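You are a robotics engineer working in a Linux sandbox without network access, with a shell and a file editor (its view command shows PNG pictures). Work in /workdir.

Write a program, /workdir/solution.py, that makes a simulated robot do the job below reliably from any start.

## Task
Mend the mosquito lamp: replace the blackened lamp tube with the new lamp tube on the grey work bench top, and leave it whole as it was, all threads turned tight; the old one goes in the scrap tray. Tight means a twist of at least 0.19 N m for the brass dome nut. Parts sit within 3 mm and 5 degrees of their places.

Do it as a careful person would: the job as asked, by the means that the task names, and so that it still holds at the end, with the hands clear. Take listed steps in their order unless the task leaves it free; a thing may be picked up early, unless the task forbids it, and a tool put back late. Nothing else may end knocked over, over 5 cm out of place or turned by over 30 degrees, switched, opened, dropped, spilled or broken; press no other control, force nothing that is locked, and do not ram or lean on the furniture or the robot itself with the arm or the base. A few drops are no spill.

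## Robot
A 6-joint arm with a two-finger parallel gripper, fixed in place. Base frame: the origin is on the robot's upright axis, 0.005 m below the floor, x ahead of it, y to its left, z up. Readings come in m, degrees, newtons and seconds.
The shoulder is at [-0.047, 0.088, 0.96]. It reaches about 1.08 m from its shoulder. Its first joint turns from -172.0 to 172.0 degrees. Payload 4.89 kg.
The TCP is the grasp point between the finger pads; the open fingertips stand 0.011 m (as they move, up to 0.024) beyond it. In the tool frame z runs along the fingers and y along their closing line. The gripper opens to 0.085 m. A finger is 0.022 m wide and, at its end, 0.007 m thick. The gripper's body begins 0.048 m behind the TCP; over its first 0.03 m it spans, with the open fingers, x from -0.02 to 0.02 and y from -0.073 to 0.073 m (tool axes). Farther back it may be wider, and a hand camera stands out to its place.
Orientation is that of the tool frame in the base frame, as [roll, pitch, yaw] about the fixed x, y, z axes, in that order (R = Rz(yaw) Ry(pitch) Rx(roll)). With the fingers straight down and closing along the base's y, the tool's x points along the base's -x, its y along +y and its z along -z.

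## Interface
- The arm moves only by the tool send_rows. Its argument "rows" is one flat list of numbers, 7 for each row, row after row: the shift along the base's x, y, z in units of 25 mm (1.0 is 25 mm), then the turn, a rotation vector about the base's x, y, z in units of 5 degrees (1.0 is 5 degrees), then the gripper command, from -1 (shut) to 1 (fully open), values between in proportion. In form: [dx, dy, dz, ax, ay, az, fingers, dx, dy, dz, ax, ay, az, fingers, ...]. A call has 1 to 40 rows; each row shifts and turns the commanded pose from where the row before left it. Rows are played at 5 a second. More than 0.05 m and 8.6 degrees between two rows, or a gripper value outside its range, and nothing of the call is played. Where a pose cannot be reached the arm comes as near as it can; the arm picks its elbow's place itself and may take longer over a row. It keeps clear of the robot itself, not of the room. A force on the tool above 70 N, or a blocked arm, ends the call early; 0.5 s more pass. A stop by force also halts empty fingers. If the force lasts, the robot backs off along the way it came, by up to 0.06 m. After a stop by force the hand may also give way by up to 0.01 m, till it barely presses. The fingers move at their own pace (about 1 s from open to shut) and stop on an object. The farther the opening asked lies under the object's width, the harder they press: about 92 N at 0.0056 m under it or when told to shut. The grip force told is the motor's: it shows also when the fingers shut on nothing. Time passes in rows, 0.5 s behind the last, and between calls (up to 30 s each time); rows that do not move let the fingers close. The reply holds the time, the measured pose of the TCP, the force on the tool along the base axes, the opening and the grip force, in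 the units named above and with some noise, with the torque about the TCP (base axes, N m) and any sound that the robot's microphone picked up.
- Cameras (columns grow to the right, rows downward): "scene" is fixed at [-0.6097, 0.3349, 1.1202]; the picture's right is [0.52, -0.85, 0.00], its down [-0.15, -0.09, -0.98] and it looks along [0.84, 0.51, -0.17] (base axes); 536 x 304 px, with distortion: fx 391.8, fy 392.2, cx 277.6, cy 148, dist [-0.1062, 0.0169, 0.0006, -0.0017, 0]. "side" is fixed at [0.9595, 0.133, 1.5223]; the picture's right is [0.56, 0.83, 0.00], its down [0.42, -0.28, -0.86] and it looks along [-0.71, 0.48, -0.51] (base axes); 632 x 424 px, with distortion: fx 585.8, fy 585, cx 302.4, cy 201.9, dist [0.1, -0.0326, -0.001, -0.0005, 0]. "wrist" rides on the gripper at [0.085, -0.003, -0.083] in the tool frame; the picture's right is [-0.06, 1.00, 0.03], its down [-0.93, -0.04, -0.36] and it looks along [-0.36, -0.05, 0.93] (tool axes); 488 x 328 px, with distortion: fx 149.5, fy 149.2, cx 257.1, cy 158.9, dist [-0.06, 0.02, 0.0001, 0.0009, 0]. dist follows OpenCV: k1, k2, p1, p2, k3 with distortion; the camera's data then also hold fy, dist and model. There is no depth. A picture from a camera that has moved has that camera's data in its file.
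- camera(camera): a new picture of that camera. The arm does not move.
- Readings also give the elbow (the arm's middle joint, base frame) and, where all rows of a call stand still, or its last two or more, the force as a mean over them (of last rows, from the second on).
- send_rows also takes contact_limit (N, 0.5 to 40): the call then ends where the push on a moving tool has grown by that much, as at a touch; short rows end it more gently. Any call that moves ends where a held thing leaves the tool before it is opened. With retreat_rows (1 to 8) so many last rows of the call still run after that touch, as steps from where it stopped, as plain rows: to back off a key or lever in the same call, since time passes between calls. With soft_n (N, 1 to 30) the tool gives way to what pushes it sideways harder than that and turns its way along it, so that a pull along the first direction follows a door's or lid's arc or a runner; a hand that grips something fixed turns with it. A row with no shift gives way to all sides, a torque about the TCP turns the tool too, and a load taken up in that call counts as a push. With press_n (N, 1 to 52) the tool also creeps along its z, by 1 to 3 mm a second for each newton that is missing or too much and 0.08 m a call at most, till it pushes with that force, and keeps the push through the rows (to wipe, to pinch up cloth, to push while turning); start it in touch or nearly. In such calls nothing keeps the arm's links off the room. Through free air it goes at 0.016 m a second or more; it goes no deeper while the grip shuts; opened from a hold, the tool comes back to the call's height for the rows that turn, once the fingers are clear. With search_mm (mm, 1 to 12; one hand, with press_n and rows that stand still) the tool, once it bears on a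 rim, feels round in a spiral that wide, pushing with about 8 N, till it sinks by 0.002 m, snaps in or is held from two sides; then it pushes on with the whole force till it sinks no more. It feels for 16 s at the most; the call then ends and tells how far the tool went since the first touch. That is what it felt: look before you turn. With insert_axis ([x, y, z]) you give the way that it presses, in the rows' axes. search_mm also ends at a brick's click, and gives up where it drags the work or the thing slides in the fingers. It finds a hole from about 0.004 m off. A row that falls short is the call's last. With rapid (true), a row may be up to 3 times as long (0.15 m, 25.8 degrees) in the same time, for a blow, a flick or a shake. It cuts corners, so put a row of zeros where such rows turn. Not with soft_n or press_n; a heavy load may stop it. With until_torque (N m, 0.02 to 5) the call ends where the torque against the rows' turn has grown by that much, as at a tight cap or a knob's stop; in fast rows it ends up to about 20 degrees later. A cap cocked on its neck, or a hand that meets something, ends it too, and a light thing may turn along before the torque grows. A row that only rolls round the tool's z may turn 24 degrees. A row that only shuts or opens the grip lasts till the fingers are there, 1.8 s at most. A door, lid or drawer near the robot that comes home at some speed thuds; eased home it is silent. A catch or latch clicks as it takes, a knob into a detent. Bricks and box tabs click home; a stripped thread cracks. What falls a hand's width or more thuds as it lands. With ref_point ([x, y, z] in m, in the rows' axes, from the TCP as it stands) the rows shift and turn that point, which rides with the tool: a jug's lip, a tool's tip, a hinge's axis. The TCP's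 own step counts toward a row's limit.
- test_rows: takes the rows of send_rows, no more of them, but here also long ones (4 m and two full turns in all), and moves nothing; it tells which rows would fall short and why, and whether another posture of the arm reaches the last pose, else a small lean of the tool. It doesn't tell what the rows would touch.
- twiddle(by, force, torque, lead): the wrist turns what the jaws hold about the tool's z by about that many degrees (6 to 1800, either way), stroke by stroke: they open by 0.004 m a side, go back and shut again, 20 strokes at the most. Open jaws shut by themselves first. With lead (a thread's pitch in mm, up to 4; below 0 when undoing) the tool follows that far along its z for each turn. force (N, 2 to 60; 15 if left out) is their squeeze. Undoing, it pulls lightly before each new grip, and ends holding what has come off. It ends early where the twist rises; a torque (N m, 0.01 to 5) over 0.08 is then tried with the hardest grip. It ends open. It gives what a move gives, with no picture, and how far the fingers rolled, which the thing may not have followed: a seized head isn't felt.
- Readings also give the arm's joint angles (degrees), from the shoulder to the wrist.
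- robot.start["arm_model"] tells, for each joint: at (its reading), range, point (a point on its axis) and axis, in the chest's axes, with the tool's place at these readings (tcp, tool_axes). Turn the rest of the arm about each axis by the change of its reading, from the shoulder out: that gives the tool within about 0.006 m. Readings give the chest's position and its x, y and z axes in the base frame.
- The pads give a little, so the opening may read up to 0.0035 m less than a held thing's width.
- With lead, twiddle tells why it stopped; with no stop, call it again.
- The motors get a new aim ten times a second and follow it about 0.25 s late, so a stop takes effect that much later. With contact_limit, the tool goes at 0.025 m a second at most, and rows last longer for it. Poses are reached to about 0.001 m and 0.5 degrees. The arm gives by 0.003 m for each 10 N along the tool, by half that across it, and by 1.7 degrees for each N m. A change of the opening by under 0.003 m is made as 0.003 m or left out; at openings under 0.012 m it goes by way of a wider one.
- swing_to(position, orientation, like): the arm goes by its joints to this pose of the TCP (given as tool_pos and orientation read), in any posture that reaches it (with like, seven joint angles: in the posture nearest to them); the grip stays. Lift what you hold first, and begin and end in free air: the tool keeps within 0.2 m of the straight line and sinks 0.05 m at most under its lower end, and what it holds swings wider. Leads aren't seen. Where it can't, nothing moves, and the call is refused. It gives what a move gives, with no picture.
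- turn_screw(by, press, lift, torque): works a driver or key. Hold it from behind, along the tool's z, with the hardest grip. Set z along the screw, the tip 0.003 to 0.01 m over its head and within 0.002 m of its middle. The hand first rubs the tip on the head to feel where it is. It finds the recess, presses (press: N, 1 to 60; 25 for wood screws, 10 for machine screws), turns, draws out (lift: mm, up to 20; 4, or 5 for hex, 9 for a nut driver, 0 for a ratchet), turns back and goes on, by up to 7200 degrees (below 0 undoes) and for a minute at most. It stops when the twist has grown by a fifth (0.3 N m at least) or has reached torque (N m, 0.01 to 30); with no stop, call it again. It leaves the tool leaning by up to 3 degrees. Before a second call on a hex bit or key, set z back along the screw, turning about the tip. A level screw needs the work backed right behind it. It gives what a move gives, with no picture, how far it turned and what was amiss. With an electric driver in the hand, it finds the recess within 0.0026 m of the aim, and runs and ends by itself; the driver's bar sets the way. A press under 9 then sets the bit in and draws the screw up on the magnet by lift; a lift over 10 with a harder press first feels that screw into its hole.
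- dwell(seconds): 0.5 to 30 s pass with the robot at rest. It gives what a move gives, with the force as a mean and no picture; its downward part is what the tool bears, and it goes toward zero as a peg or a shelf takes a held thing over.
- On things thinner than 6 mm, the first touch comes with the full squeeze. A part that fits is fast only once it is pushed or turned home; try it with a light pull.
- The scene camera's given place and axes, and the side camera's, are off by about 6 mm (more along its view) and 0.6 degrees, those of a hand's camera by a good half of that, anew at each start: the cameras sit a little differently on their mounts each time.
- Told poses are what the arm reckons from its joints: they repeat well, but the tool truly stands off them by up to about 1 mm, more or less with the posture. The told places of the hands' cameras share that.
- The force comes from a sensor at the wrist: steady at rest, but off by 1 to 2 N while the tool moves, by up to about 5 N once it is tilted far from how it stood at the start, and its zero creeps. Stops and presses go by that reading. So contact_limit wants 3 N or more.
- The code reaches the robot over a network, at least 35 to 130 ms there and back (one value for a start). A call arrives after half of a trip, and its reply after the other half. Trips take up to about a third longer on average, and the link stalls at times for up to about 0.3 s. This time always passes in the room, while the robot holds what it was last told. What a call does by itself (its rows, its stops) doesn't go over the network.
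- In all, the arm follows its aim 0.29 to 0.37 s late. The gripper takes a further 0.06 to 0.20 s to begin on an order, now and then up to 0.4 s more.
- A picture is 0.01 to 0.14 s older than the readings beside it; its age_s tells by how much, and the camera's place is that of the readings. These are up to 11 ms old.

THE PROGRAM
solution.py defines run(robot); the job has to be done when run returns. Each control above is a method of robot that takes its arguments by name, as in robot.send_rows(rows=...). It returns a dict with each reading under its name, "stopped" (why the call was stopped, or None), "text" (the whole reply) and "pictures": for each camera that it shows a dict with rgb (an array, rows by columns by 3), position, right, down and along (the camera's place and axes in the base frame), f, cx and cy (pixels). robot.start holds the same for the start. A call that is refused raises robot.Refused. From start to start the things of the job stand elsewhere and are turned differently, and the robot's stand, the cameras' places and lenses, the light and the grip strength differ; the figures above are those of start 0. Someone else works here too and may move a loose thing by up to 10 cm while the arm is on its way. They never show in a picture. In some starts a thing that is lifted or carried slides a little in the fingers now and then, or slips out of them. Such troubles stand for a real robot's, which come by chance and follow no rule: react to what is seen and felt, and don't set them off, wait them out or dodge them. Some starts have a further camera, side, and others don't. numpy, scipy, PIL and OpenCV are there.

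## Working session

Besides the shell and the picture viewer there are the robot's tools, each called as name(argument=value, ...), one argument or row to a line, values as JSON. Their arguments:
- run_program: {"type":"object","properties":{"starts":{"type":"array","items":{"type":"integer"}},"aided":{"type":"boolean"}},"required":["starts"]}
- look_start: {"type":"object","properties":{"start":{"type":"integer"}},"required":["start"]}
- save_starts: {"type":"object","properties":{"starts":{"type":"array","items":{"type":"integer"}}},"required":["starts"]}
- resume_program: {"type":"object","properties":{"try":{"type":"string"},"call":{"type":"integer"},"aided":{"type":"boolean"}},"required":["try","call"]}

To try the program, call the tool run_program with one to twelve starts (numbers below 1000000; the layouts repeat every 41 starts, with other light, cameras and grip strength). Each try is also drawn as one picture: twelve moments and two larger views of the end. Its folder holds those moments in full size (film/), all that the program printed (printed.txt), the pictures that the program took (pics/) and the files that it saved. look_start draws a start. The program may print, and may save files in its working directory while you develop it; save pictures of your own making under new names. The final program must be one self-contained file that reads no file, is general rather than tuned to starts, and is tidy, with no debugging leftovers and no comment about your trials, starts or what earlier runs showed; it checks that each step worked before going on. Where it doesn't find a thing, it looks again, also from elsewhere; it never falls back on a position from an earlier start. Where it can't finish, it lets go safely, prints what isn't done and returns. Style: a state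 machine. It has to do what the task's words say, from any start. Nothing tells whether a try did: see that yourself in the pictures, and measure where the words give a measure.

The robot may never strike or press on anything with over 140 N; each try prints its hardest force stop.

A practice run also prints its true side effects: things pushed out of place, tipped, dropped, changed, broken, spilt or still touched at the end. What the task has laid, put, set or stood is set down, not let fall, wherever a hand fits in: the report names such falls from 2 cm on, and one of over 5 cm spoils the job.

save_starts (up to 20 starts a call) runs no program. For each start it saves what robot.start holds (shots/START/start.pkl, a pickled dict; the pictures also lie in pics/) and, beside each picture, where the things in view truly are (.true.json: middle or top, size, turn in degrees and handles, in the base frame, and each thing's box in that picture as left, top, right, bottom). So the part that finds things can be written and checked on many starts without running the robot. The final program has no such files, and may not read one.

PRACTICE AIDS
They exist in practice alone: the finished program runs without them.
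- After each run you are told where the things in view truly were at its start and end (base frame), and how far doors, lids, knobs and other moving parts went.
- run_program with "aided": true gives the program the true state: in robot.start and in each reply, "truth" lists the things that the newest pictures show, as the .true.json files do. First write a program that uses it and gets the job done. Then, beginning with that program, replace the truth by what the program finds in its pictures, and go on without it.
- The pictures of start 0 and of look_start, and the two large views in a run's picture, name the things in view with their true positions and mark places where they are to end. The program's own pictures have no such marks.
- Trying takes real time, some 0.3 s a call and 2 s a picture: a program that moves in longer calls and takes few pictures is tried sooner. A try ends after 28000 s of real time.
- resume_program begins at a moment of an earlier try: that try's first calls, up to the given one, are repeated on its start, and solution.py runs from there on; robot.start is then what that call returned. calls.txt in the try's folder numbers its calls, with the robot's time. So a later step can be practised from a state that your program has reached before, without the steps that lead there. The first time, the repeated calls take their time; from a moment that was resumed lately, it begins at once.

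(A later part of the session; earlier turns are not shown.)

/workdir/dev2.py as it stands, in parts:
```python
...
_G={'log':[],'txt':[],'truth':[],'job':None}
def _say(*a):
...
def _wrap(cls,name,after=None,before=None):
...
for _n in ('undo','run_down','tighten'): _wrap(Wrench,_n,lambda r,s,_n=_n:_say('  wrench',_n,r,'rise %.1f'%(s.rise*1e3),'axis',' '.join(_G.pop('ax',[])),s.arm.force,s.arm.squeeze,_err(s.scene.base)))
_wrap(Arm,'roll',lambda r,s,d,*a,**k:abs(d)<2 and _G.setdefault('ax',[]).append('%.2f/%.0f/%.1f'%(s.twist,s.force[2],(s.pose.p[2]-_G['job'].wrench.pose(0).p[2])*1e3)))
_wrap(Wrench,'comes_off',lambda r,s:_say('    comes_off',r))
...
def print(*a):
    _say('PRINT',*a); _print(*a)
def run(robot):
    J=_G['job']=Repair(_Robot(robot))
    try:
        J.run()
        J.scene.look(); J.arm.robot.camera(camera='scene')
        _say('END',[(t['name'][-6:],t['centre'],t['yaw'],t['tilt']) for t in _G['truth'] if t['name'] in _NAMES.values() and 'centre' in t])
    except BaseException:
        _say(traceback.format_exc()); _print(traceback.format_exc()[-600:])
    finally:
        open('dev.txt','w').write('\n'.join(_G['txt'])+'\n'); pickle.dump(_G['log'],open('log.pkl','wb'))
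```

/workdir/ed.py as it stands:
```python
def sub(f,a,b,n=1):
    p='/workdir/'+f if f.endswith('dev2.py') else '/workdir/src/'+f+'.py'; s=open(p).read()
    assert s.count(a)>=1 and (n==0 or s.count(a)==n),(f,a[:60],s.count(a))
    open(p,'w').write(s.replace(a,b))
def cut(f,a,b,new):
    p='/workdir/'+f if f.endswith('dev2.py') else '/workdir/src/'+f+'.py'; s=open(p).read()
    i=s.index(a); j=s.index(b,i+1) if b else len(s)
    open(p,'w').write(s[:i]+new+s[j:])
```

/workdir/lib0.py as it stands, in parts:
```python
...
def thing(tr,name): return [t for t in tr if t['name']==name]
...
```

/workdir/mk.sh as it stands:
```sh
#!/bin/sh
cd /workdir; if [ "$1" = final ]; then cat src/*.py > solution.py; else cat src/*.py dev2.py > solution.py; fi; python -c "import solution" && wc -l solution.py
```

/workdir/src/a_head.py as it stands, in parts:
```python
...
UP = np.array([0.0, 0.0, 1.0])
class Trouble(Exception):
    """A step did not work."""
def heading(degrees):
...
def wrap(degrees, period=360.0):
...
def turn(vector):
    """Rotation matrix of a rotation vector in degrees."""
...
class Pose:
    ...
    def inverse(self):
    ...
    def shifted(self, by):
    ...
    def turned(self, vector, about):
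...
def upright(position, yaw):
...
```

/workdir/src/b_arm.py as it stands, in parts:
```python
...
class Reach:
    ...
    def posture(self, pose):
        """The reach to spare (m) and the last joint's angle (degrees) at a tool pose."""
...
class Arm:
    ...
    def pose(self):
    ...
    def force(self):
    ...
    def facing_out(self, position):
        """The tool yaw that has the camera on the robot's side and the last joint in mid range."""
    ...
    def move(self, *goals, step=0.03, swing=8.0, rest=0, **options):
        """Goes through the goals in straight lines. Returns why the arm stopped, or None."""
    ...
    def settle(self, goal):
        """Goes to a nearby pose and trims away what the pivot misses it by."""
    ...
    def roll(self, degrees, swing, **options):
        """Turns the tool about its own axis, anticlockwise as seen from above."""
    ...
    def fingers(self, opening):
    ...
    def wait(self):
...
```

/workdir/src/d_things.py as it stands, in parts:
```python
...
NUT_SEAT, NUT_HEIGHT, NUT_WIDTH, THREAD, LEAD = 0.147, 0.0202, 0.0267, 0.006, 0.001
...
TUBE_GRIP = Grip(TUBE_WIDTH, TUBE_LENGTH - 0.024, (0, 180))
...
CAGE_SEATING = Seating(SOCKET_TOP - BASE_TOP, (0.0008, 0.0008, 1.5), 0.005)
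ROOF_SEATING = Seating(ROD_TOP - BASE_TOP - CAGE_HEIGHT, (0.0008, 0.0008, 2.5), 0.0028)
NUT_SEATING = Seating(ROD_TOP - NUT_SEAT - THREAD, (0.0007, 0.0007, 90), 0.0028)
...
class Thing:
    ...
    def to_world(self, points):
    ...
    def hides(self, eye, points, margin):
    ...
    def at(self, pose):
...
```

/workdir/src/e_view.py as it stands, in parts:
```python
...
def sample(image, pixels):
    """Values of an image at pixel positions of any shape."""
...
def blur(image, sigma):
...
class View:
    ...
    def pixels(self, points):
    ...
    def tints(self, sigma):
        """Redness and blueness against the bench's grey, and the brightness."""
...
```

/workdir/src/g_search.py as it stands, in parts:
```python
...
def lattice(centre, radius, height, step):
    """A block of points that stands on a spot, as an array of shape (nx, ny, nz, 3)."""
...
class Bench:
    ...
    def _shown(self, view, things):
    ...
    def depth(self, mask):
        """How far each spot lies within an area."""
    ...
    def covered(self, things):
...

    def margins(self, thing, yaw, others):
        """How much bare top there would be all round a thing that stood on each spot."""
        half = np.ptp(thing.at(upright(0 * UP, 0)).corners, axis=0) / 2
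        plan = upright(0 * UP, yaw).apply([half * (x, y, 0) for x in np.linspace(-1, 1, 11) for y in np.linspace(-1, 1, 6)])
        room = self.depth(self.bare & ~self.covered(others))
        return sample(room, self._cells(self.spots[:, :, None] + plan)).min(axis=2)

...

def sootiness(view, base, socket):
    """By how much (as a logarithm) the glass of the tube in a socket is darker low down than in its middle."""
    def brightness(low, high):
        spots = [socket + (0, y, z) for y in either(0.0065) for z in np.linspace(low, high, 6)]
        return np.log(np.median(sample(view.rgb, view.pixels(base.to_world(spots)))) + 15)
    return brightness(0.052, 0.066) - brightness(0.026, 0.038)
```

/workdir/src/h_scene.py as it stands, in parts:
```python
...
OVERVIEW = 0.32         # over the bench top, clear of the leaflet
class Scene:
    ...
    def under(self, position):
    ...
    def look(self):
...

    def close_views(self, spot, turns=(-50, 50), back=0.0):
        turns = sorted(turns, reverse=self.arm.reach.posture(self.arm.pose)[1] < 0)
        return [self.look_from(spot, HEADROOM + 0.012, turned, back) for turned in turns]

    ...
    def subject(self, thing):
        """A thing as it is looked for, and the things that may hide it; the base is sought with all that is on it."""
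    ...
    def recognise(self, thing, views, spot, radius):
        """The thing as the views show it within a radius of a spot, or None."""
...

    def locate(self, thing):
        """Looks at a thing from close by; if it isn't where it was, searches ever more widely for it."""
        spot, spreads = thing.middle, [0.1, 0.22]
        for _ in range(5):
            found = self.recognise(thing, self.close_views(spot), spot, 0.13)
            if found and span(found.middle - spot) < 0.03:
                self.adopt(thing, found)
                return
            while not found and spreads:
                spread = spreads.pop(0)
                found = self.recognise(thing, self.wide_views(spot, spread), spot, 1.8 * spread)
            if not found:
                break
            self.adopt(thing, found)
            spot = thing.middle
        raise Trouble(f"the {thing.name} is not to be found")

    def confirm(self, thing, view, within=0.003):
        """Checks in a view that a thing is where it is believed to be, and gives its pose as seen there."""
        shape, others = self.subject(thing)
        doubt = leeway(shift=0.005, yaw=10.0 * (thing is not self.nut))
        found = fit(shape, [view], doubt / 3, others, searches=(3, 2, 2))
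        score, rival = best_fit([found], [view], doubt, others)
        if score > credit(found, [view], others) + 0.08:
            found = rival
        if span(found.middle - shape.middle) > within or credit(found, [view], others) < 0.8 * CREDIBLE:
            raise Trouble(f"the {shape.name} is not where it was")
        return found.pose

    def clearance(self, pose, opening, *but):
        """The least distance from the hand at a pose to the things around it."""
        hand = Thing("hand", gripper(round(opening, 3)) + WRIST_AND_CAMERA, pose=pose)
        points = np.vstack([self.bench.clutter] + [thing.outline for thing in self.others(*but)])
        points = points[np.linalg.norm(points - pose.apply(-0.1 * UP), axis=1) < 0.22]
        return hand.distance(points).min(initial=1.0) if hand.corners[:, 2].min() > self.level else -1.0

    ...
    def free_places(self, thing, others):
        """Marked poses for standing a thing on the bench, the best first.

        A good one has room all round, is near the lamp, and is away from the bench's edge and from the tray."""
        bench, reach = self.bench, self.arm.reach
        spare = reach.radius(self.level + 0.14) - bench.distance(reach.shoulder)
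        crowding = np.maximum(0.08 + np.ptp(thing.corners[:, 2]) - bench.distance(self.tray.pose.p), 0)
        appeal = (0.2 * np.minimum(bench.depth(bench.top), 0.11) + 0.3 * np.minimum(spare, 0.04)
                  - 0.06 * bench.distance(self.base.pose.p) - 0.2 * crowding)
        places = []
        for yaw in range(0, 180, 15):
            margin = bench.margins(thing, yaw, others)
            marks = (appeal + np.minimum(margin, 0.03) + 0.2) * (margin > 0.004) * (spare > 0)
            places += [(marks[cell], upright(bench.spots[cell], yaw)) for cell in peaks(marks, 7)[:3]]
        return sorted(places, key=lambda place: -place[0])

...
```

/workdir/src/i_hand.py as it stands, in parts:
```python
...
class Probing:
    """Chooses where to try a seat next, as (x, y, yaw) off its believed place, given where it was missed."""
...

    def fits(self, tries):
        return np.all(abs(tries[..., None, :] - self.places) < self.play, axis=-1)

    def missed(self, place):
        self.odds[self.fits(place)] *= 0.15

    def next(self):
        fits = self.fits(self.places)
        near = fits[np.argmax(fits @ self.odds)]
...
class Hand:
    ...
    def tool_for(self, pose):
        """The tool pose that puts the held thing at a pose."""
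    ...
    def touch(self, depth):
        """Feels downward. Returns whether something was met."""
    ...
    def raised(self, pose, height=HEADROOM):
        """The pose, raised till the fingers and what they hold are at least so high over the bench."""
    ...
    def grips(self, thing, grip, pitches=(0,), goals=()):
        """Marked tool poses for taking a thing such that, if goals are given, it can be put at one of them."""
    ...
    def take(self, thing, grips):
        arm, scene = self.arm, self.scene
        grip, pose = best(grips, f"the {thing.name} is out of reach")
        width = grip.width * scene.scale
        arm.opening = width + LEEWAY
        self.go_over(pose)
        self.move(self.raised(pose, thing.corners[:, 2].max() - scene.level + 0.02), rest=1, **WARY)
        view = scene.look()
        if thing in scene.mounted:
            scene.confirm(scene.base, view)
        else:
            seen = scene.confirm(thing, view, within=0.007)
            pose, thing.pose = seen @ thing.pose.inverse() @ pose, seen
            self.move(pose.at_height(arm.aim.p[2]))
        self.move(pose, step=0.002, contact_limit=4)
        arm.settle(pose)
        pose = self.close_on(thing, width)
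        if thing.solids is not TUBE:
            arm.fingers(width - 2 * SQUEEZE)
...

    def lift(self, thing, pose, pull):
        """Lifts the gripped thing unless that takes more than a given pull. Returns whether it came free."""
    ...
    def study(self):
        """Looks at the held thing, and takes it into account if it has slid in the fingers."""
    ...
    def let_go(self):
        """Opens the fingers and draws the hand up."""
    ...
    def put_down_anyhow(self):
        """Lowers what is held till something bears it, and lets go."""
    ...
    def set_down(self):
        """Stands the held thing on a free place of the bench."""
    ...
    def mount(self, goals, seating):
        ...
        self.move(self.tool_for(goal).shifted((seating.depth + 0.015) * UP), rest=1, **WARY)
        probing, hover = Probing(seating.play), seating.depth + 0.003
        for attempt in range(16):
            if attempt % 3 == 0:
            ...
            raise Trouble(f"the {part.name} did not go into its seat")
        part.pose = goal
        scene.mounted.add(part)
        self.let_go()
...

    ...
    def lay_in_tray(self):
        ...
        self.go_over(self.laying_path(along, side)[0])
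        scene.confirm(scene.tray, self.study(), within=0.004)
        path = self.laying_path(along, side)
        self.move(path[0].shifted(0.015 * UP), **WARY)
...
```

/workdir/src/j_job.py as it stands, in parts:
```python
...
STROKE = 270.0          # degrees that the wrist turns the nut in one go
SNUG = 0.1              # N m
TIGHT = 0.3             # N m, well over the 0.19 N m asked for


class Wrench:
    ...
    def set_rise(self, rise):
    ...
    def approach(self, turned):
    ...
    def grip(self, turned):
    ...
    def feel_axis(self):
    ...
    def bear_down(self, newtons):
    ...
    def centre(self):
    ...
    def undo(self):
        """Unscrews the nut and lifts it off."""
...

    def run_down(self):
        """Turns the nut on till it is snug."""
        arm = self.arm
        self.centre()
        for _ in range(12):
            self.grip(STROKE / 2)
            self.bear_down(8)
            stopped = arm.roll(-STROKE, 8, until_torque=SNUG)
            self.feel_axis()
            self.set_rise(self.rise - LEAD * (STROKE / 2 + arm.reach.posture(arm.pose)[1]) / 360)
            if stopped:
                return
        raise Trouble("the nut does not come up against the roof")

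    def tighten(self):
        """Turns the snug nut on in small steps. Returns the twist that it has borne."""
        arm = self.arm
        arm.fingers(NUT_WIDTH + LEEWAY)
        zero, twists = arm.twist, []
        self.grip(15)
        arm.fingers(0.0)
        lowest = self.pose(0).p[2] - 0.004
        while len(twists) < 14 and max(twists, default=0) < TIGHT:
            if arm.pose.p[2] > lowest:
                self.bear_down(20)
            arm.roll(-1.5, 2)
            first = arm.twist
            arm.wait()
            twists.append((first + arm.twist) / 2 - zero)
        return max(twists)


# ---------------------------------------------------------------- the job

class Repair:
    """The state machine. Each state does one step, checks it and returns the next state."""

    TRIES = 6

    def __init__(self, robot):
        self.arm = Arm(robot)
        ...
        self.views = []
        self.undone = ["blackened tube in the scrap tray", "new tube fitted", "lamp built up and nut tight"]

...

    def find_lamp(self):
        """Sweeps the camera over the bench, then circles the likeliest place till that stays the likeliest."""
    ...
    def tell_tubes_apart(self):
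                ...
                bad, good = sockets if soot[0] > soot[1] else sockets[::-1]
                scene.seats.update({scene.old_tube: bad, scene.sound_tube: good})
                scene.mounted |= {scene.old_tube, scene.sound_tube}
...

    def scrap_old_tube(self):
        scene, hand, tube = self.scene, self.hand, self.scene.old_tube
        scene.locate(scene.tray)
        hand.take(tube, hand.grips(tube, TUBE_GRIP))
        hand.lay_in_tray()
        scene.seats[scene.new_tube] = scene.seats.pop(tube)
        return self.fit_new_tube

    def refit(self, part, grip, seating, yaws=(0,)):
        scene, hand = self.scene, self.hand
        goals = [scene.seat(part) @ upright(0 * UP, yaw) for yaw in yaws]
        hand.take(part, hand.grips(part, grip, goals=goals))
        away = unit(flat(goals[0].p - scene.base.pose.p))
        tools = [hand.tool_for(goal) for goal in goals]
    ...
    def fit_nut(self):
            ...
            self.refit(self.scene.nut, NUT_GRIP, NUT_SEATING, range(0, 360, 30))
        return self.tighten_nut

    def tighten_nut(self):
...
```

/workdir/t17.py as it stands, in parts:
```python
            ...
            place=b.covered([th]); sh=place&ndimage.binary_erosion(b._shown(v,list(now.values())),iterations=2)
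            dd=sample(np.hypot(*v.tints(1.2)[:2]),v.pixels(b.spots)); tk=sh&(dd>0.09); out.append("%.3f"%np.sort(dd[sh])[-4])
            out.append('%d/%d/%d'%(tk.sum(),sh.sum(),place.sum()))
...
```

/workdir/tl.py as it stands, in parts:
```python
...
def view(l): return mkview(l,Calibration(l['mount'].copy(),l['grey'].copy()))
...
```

View /workdir/v/a.png

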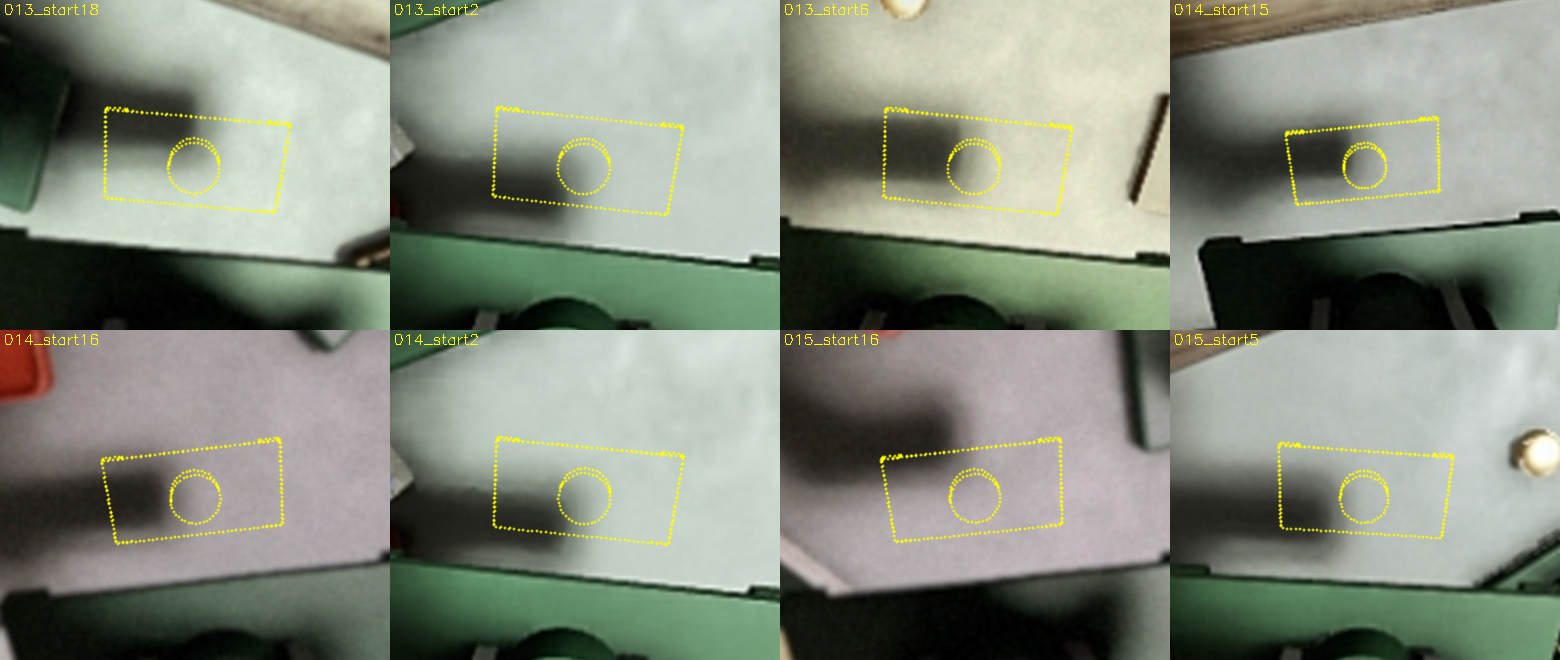

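```bash
kill -- -$(cat /tmp/bash_jobs.1000/0251bda0cfa5/pid); cd /workdir && python - <<'E'
from ed import *
cut('g_search','    def margins(self','def sootiness','''    def margins(self, thing, others):
        """For each yaw, how much bare top there would be all round a thing that stood on each spot."""
        half = np.ptp(thing.at(upright(0 * UP, 0)).corners, axis=0) / 2 + self.STEP / 3
        room, patch = self.depth(self.bare & ~self.covered(others)), lattice(0 * UP, 0.08, 0, self.STEP)[:, :, 0]
        return {yaw: cv2.erode(room, np.all(abs(patch @ turn(yaw * UP)) < half, axis=2).astype(np.uint8))
                for yaw in range(0, 180, 15)}

    def rule_out(self, thing):
        self.bare &= ~self.covered([thing])

    def looks_taken(self, thing, view, hiding):
        """Whether a new view shows something coloured in a thing's place."""
        place = self.covered([thing]) & ndimage.binary_erosion(self._shown(view, hiding), iterations=2)
        colours = sample(blur(view.rgb, 1.2), view.pixels(self.spots))[place] / view.calibration.grey
        return np.sum(np.ptp(colours, axis=1) > 20) > 3


''')
E
sed -i 's/dd=sample(np.hypot(\*v.tints(1.2)\[:2\]),v.pixels(b.spots)); tk=sh&(dd>0.09)/dd=np.ptp(sample(blur(v.rgb,1.2),v.pixels(b.spots))\/v.calibration.grey,axis=2); tk=sh\&(dd>20)/; s/%.3f/%.0f/' t17.py; python t17.py | awk '{print $2,$4,$6}' | paste -s -d'|'; timeout 500 python t18.py 015_start17 015_start1 015_start3 015_start14 015_start13 014_start15 015_start19 015_start9 013_start11 013_start7 013_start8 015_start5
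```

```text
1 4 1|1 4 1|1 4 2|2 6 3|2 6 1|1 6 2|2 8 1|1 15 1|2 5 3|2 4 1|1 5 |1 3 2|1 3 |1 5 2|2 7 |1 6 |1 6 |1 3 |2 5 |1 6 3|2 7 4|2 6 4|1 5 2|1 7 2|2  |1 6 1|1 4 2|2 6 4|1 5 1bash: kill: (-4774) - No such process
Traceback (most recent call last):
  File "/workdir/t18.py", line 13, in <module>
    try: t.pose=H.parking_place()
                ~~~~~~~~~~~~~~~^^
  File "/workdir/src/i_hand.py", line 180, in parking_place
    for mark, pose in scene.free_places(thing, scene.others(thing)):
                      ~~~~~~~~~~~~~~~~~^^^^^^^^^^^^^^^^^^^^^^^^^^^^
  File "/workdir/src/h_scene.py", line 169, in free_places
    margin = bench.margins(thing, yaw, others)
TypeError: Bench.margins() takes 3 positional arguments but 4 were given
```

```bash
cd /workdir && python - <<'E'
from ed import *
sub('h_scene','''        for yaw in range(0, 180, 15):
            margin = bench.margins(thing, yaw, others)
''','''        for yaw, margin in bench.margins(thing, others).items():
''')
E
timeout 500 python t18.py 015_start17 015_start1 015_start3 015_start14 015_start13 014_start15 015_start19 015_start9 013_start11 013_start7 013_start8 015_start5
```

```text
015_start17 0.8s cl 23 0.4s cl 51 0.1s cl 36
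015_start1 0.7s cl 42 0.3s cl 55 0.1s cl 45
015_start3 0.8s cl 30 0.4s cl 52 0.1s cl 60
015_start14 0.8s cl 28 0.5s cl 49 0.1s cl 49
015_start13 0.8s cl 16 0.4s cl 50 0.1s cl 27
014_start15 0.8s cl 39 0.4s cl 55 0.1s cl 49
015_start19 0.8s cl 31 0.5s cl 48 0.1s cl 32
015_start9 0.8s cl 37 0.5s cl 60 0.1s cl 57
013_start11 0.8s cl 26 0.5s cl 35 0.1s cl 43
013_start7 0.8s cl 25 0.5s cl 44 0.1s cl 43
013_start8 0.9s cl 22 0.5s cl 33 0.1s cl 39
015_start5 0.8s cl 37 0.5s cl 49 0.1s cl 59
```

View /workdir/v/a.png

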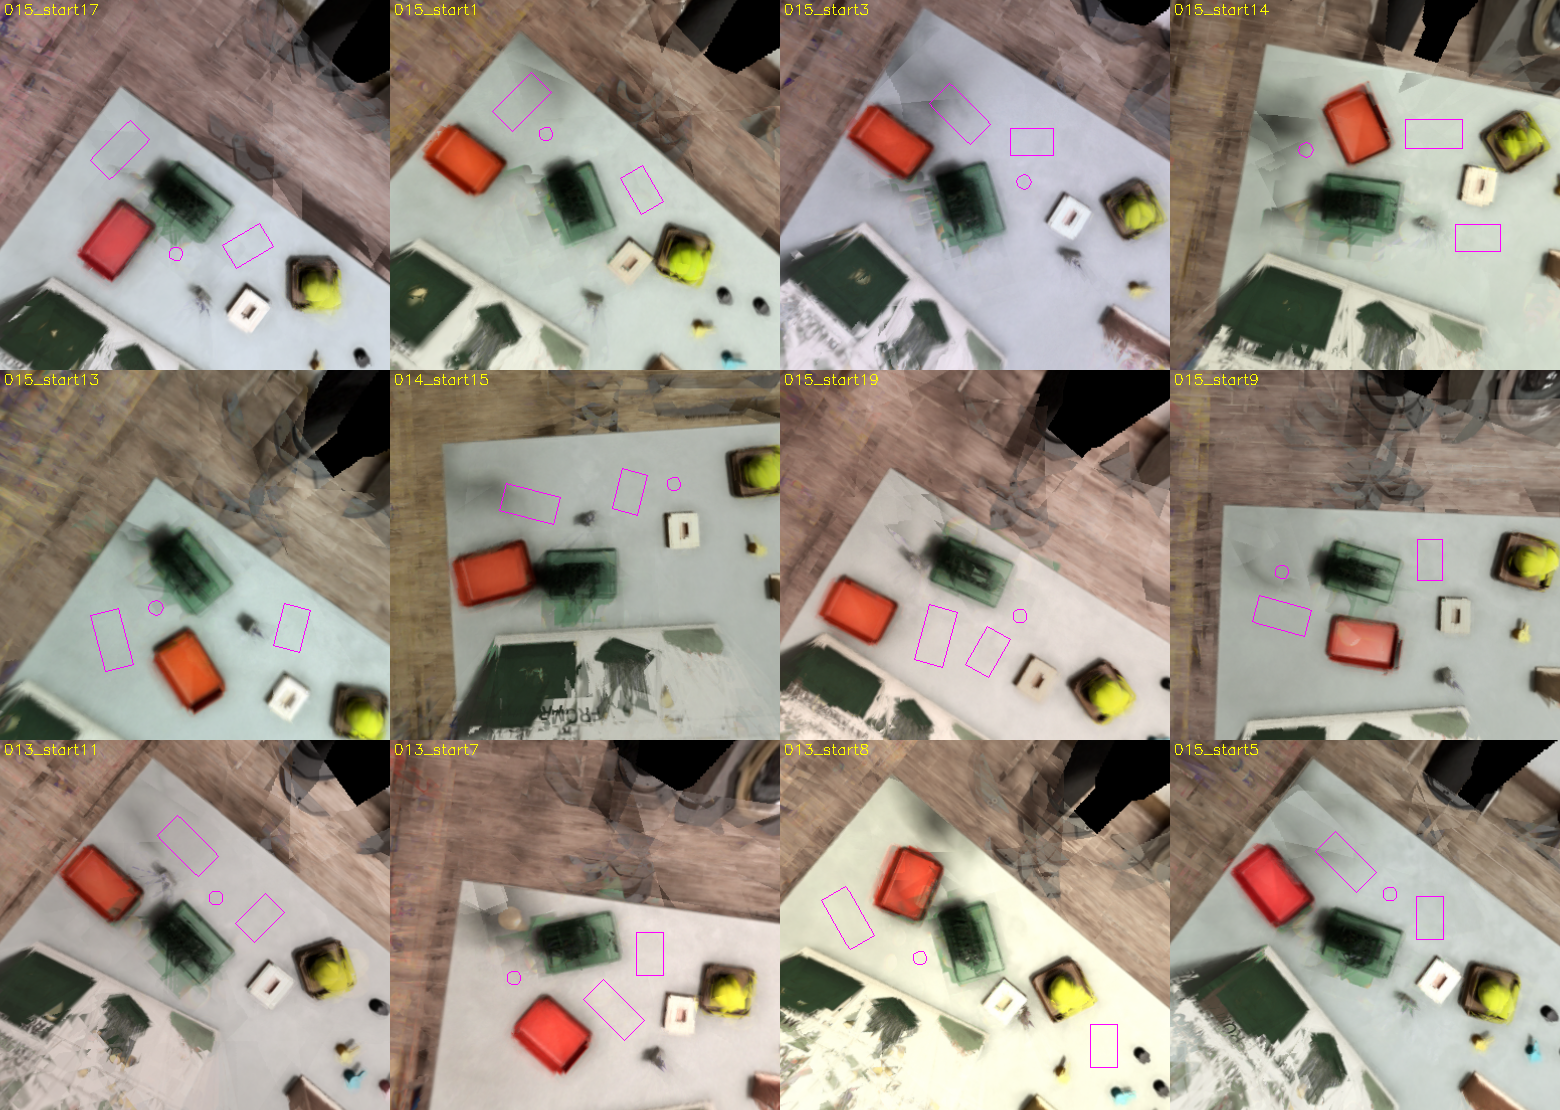

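```bash
cd /workdir && python - <<'E'
from ed import *
# probing
sub('i_hand','''    def fits(self, tries):
        return np.all(abs(tries[..., None, :] - self.places) < self.play, axis=-1)

    def missed(self, place):
        self.odds[self.fits(place)] *= 0.15
''','''    def fits(self, tries):
        return np.all(abs(tries[..., None, :] - self.places) < self.play, axis=-1)

    def missed(self, place, narrowly):
        self.odds[self.fits(place)] *= 0.15
        if narrowly:
            self.odds[np.linalg.norm((self.places - place)[:, :2], axis=1) > 0.0013] *= 0.05
''')
cut('i_hand','        probing, hover = Probing','        part.pose = goal\n','''        probing, hover, entered = Probing(seating.play), seating.depth + 0.003, False
        for attempt in range(18):
            if attempt % 3 == 0 and not entered:
                self.study()
            x, y, yaw = probing.next()
            arm.settle(self.tool_for(goal @ upright((x, y, hover), yaw)))
            met = self.touch(hover + 0.008)
            miss = goal.inverse() @ part.pose
            if met and miss.p[2] < seating.home:
                break
            entered = met and miss.p[2] < seating.depth - 0.004
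            probing.missed(np.array([*miss.p[:2], miss.yaw]), narrowly=entered)
            hover = (miss.p[2] if entered else seating.depth) + 0.003
            self.move(arm.aim.shifted(max(0.003, hover - miss.p[2]) * UP), step=0.005)
        else:
            raise Trouble(f"the {part.name} did not go into its seat")
''')
sub('d_things','(0.0008, 0.0008, 2.5), 0.0028)','(0.0007, 0.0007, 1.2), 0.0028)')
sub('i_hand','''            seen = scene.confirm(thing, view, within=0.007)
''','''            seen = scene.confirm(thing, view, within=0.007)
            seen = seen.turned(np.clip(wrap(thing.pose.yaw - seen.yaw) / 2, -1, 1) * UP, seen.p)
''')
sub('i_hand','''        scene.confirm(scene.tray, self.study(), within=0.004)
''','''        scene.tray.pose = scene.confirm(scene.tray, self.study(), within=0.015)
''')
sub('h_scene','def confirm(self, thing, view, within=0.003):','def confirm(self, thing, view, within=0.005):')
sub('h_scene','''    def locate(self, thing):''','''    def open_sides(self, thing):
        """Two turns of the wrist at which the other things hide a thing least."""
        shape, others = self.subject(thing)

        def unseen(turned):
            eye = self.under(shape.middle) + 0.085 * heading(self.arm.facing_out(shape.middle) + turned) + 0.29 * UP
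            return sum(other.hides(eye, shape.corners, 0.005).mean() for other in others)
        return min(((middle - 50, middle + 50) for middle in (0, -45, 45, -90, 90)),
                   key=lambda turns: round(sum(map(unseen, turns)), 1))

    def locate(self, thing):''')
sub('h_scene','self.recognise(thing, self.close_views(spot), spot, 0.13)','self.recognise(thing, self.close_views(spot, self.open_sides(thing)), spot, 0.13)')
sub('h_scene','def close_views(self, spot, turns=(-50, 50), back=0.0):','def close_views(self, spot, turns, back=0.0):')
sub('h_scene','''    def clearance(self''','''    def tray_cover(self):
        """The share of the tray's floor that is covered, as seen from two sides."""
        floor = self.tray.to_world(lattice(0.01 * UP, 0.05, 0, 0.002) * (1, 0.6, 1))
        views = self.close_views(self.tray.middle, self.open_sides(self.tray))
        return np.mean(np.max([sample(view.tints(0.8)[0], view.pixels(floor)) for view in views], axis=0) < 0.2)

    def clearance(self''')
cut('j_job','    def run_down(self):','# ---------------------------------------------------------------- the job','''    def run_down(self):
        """Turns the nut on till it is snug. Returns whether it has come all the way down to the roof."""
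        arm, early_stops = self.arm, 0
        self.centre()
        for _ in range(14):
            self.grip(STROKE / 2)
            self.bear_down(8)
            stopped = arm.roll(-STROKE, 8, until_torque=SNUG)
            self.feel_axis()
            self.set_rise(self.rise - LEAD * (STROKE / 2 + arm.reach.posture(arm.pose)[1]) / 360)
            if stopped and self.rise < THREAD / 3:
                return True
            early_stops += bool(stopped)
            if early_stops > 1:
                break
        return False

    def steady_twist(self):
        readings = []
        for _ in range(4):
            self.arm.wait()
            readings.append(self.arm.twist)
        return float(np.median(readings))

    def tighten(self):
        """Turns the snug nut on in small steps, bearing down to keep the lamp still. Returns the twist reached.

        Where the pads slide down the nut, they take hold anew and bear down less."""
        arm, press, twist = self.arm, 20.0, 0.0
        self.approach(15)
        zero = self.steady_twist()
        for step in range(16):
            slid = arm.pose.p[2] < self.pose(0).p[2] - 0.003
            if slid:
                press *= 0.7
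                self.bear_down(0)
            if slid or step == 0:
                self.grip(15)
                arm.fingers(0.0)
                self.bear_down(press)
            self.bear_down(press)
            arm.roll(-1.5, 2)
            twist = max(twist, self.steady_twist() - zero)
            if twist >= TIGHT:
                break
        return twist


''')
sub('j_job','''TIGHT = 0.3             # N m, well over the 0.19 N m asked for
''','''TIGHT = 0.3             # N m, aimed at
TIGHT_ENOUGH = 0.24     # N m, the 0.19 asked for and a margin for the sensor
''')
cut('j_job','        self.undone = [','    def find_lamp','''        self.scrapped = False
        self.twist = 0.0

    def run(self):
        state, upset, failures = self.find_lamp, False, Counter()
        while state:
            try:
                if upset:
                    self.recover()
                state, upset = state(), False
            except (Trouble, self.arm.robot.Refused) as trouble:
                print(f"{state.__name__}: {trouble}")
                failures[state] += 1
                if failures[state] >= self.TRIES:
                    self.give_up()
                    return
                state, upset = self.find_lamp if state == self.measure_lamp else state, True

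    def recover(self):
        """Brings about what every state starts from: an empty hand over things whose places are known."""
        scene, hand, thing = self.scene, self.hand, self.hand.held
        self.arm.wait()
        if thing and self.arm.squeeze > 3 and hand.lift(thing, self.arm.pose @ hand.hold, pull=10):
            hand.set_down()
        else:
            hand.let_go()
            if thing:
                thing.pose = upright(scene.under(thing.pose.p), thing.pose.yaw)
                scene.locate(thing)
        if scene.bench:
            scene.locate(scene.base)

    def give_up(self):
        scene = self.scene
        undone = [f"the {part.name} is not on the lamp"
                  for part in (scene.new_tube, scene.cage, scene.roof, scene.nut) if part not in scene.mounted]
        if not self.scrapped:
            undone.append("the blackened tube is not in the scrap tray")
        if self.twist < TIGHT_ENOUGH:
            undone.append("the dome nut is not tightened")
        print("Not done: " + "; ".join(undone or ["the last check of the lamp"]))
        self.hand.put_down_anyhow()

''')
cut('j_job','    def scrap_old_tube','    def refit','''    def scrap_old_tube(self):
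        scene, hand, tube = self.scene, self.hand, self.scene.old_tube
        scene.locate(scene.tray)
        if tube not in scene.mounted:
            self.scrapped = scene.tray_cover() > 0.08
            if self.scrapped:
                return self.fit_new_tube
            scene.locate(tube)
        hand.take(tube, hand.grips(tube, TUBE_GRIP))
        hand.lay_in_tray()
        return self.scrap_old_tube

''')
sub('j_job','scene.seats.update({scene.old_tube: bad, scene.sound_tube: good})','scene.seats.update({scene.old_tube: bad, scene.new_tube: bad, scene.sound_tube: good})')
cut('j_job','        return self.tighten_nut\n','def run(robot)','''        return self.run_nut_down

    def run_nut_down(self):
        """A nut that binds on its way down, or never takes, is taken off again and put on anew."""
        if self.scene.nut not in self.scene.mounted:
            return self.fit_nut
        home = self.wrench.run_down()
        self.hand.let_go()
        if not home:
            self.wrench.undo()
            raise Trouble("the nut does not run down its thread")
        return self.tighten_nut

    def tighten_nut(self):
        self.scene.locate(self.scene.base)
        self.twist = self.wrench.tighten()
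        self.hand.let_go()
        if self.twist < SNUG:
            return self.run_nut_down
        if self.twist < TIGHT_ENOUGH:
            raise Trouble("the nut is not tight yet")
        return self.inspect

    def inspect(self):
        scene = self.scene
        scene.locate(scene.base)
        view = scene.look()
        for part in (scene.roof, scene.nut):
            scene.confirm(part, view)
        self.hand.move(self.hand.raised(self.arm.aim, OVERVIEW))
        print(f"The lamp is mended; its nut took a twist of {self.twist:.2f} N m.")
        return None


''')
sub('dev2.py',"_wrap(Arm,'roll',lambda r,s,d,*a,**k:abs(d)<2 and _G.setdefault('ax',[]).append('%.2f/%.0f/%.1f'%(s.twist,s.force[2],(s.pose.p[2]-_G['job'].wrench.pose(0).p[2])*1e3)))",
"_wrap(Wrench,'steady_twist',lambda r,s:_G.setdefault('ax',[]).append('%.2f/%.0f/%.1f'%(r,s.arm.force[2],(s.arm.pose.p[2]-s.pose(0).p[2])*1e3)))\n_wrap(Scene,'tray_cover',lambda r,s:_say('  cover %.2f'%r))")
E
./mk.sh; cat st.py
```

```text
1766 solution.py
# summary of runs: st.py GLOB
import sys,glob,re,pickle,numpy as np
for r in sorted(glob.glob('/workdir/runs/'+sys.argv[1]),key=lambda r:(r[:18],int(r.split('start')[1]))):
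    T=open(r+'/dev.txt').read().split('\n'); st=None; pr={}; ex=[]
    for l in T:
        if ' STATE ' in l: st=l.split()[-1]; pr.setdefault(st,[]).append(0)
        if 'touch' in l and 'seat' in l: pr[st][-1]+=1
        if 'SLID' in l: ex.append('slid:'+l.split('study ')[1].split(' pic')[0].split()[-1]+l.split('SLID ')[1].split(' [')[0].replace(' ',','))
        if 'wrench tighten' in l: ex.append('T=%.2f'%float(l.split('tighten')[1].split()[0]))
        if 'heard' in l: ex.append(l.split('heard:')[1].strip(" ']")+'@'+st)
        if 'Traceback' in l: ex.append('CRASH')
    print(r.split('/')[-1],' '.join(k.replace('fit_','')+str(v).replace(' ','') for k,v in pr.items() if sum(v)>1 or len(v)>1),' '.join(ex))
    if len(sys.argv)>2:
        last={}; prev=None
        for i,l in enumerate(pickle.load(open(r+'/log.pkl','rb'))):
            b=[t for t in l.get('truth',[]) if t['name']=='mosquito lamp base']
            for t in l.get('truth',[]):
                if 'centre' not in t or t['name'] in('thumb nut',) or 'pump' in t['name']: continue
                c=np.array(t['centre']); n=t['name']
                if n=='lamp tube' and (not b or np.linalg.norm(c-b[0]['centre'])<0.04): continue
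                if n in last and np.linalg.norm(last[n]-c)>0.015 and not l['held'] and not prev: print('   moved',n,i,l['tag'],(c-last[n]).round(3))
                last[n]=c
            prev=l['held']
```

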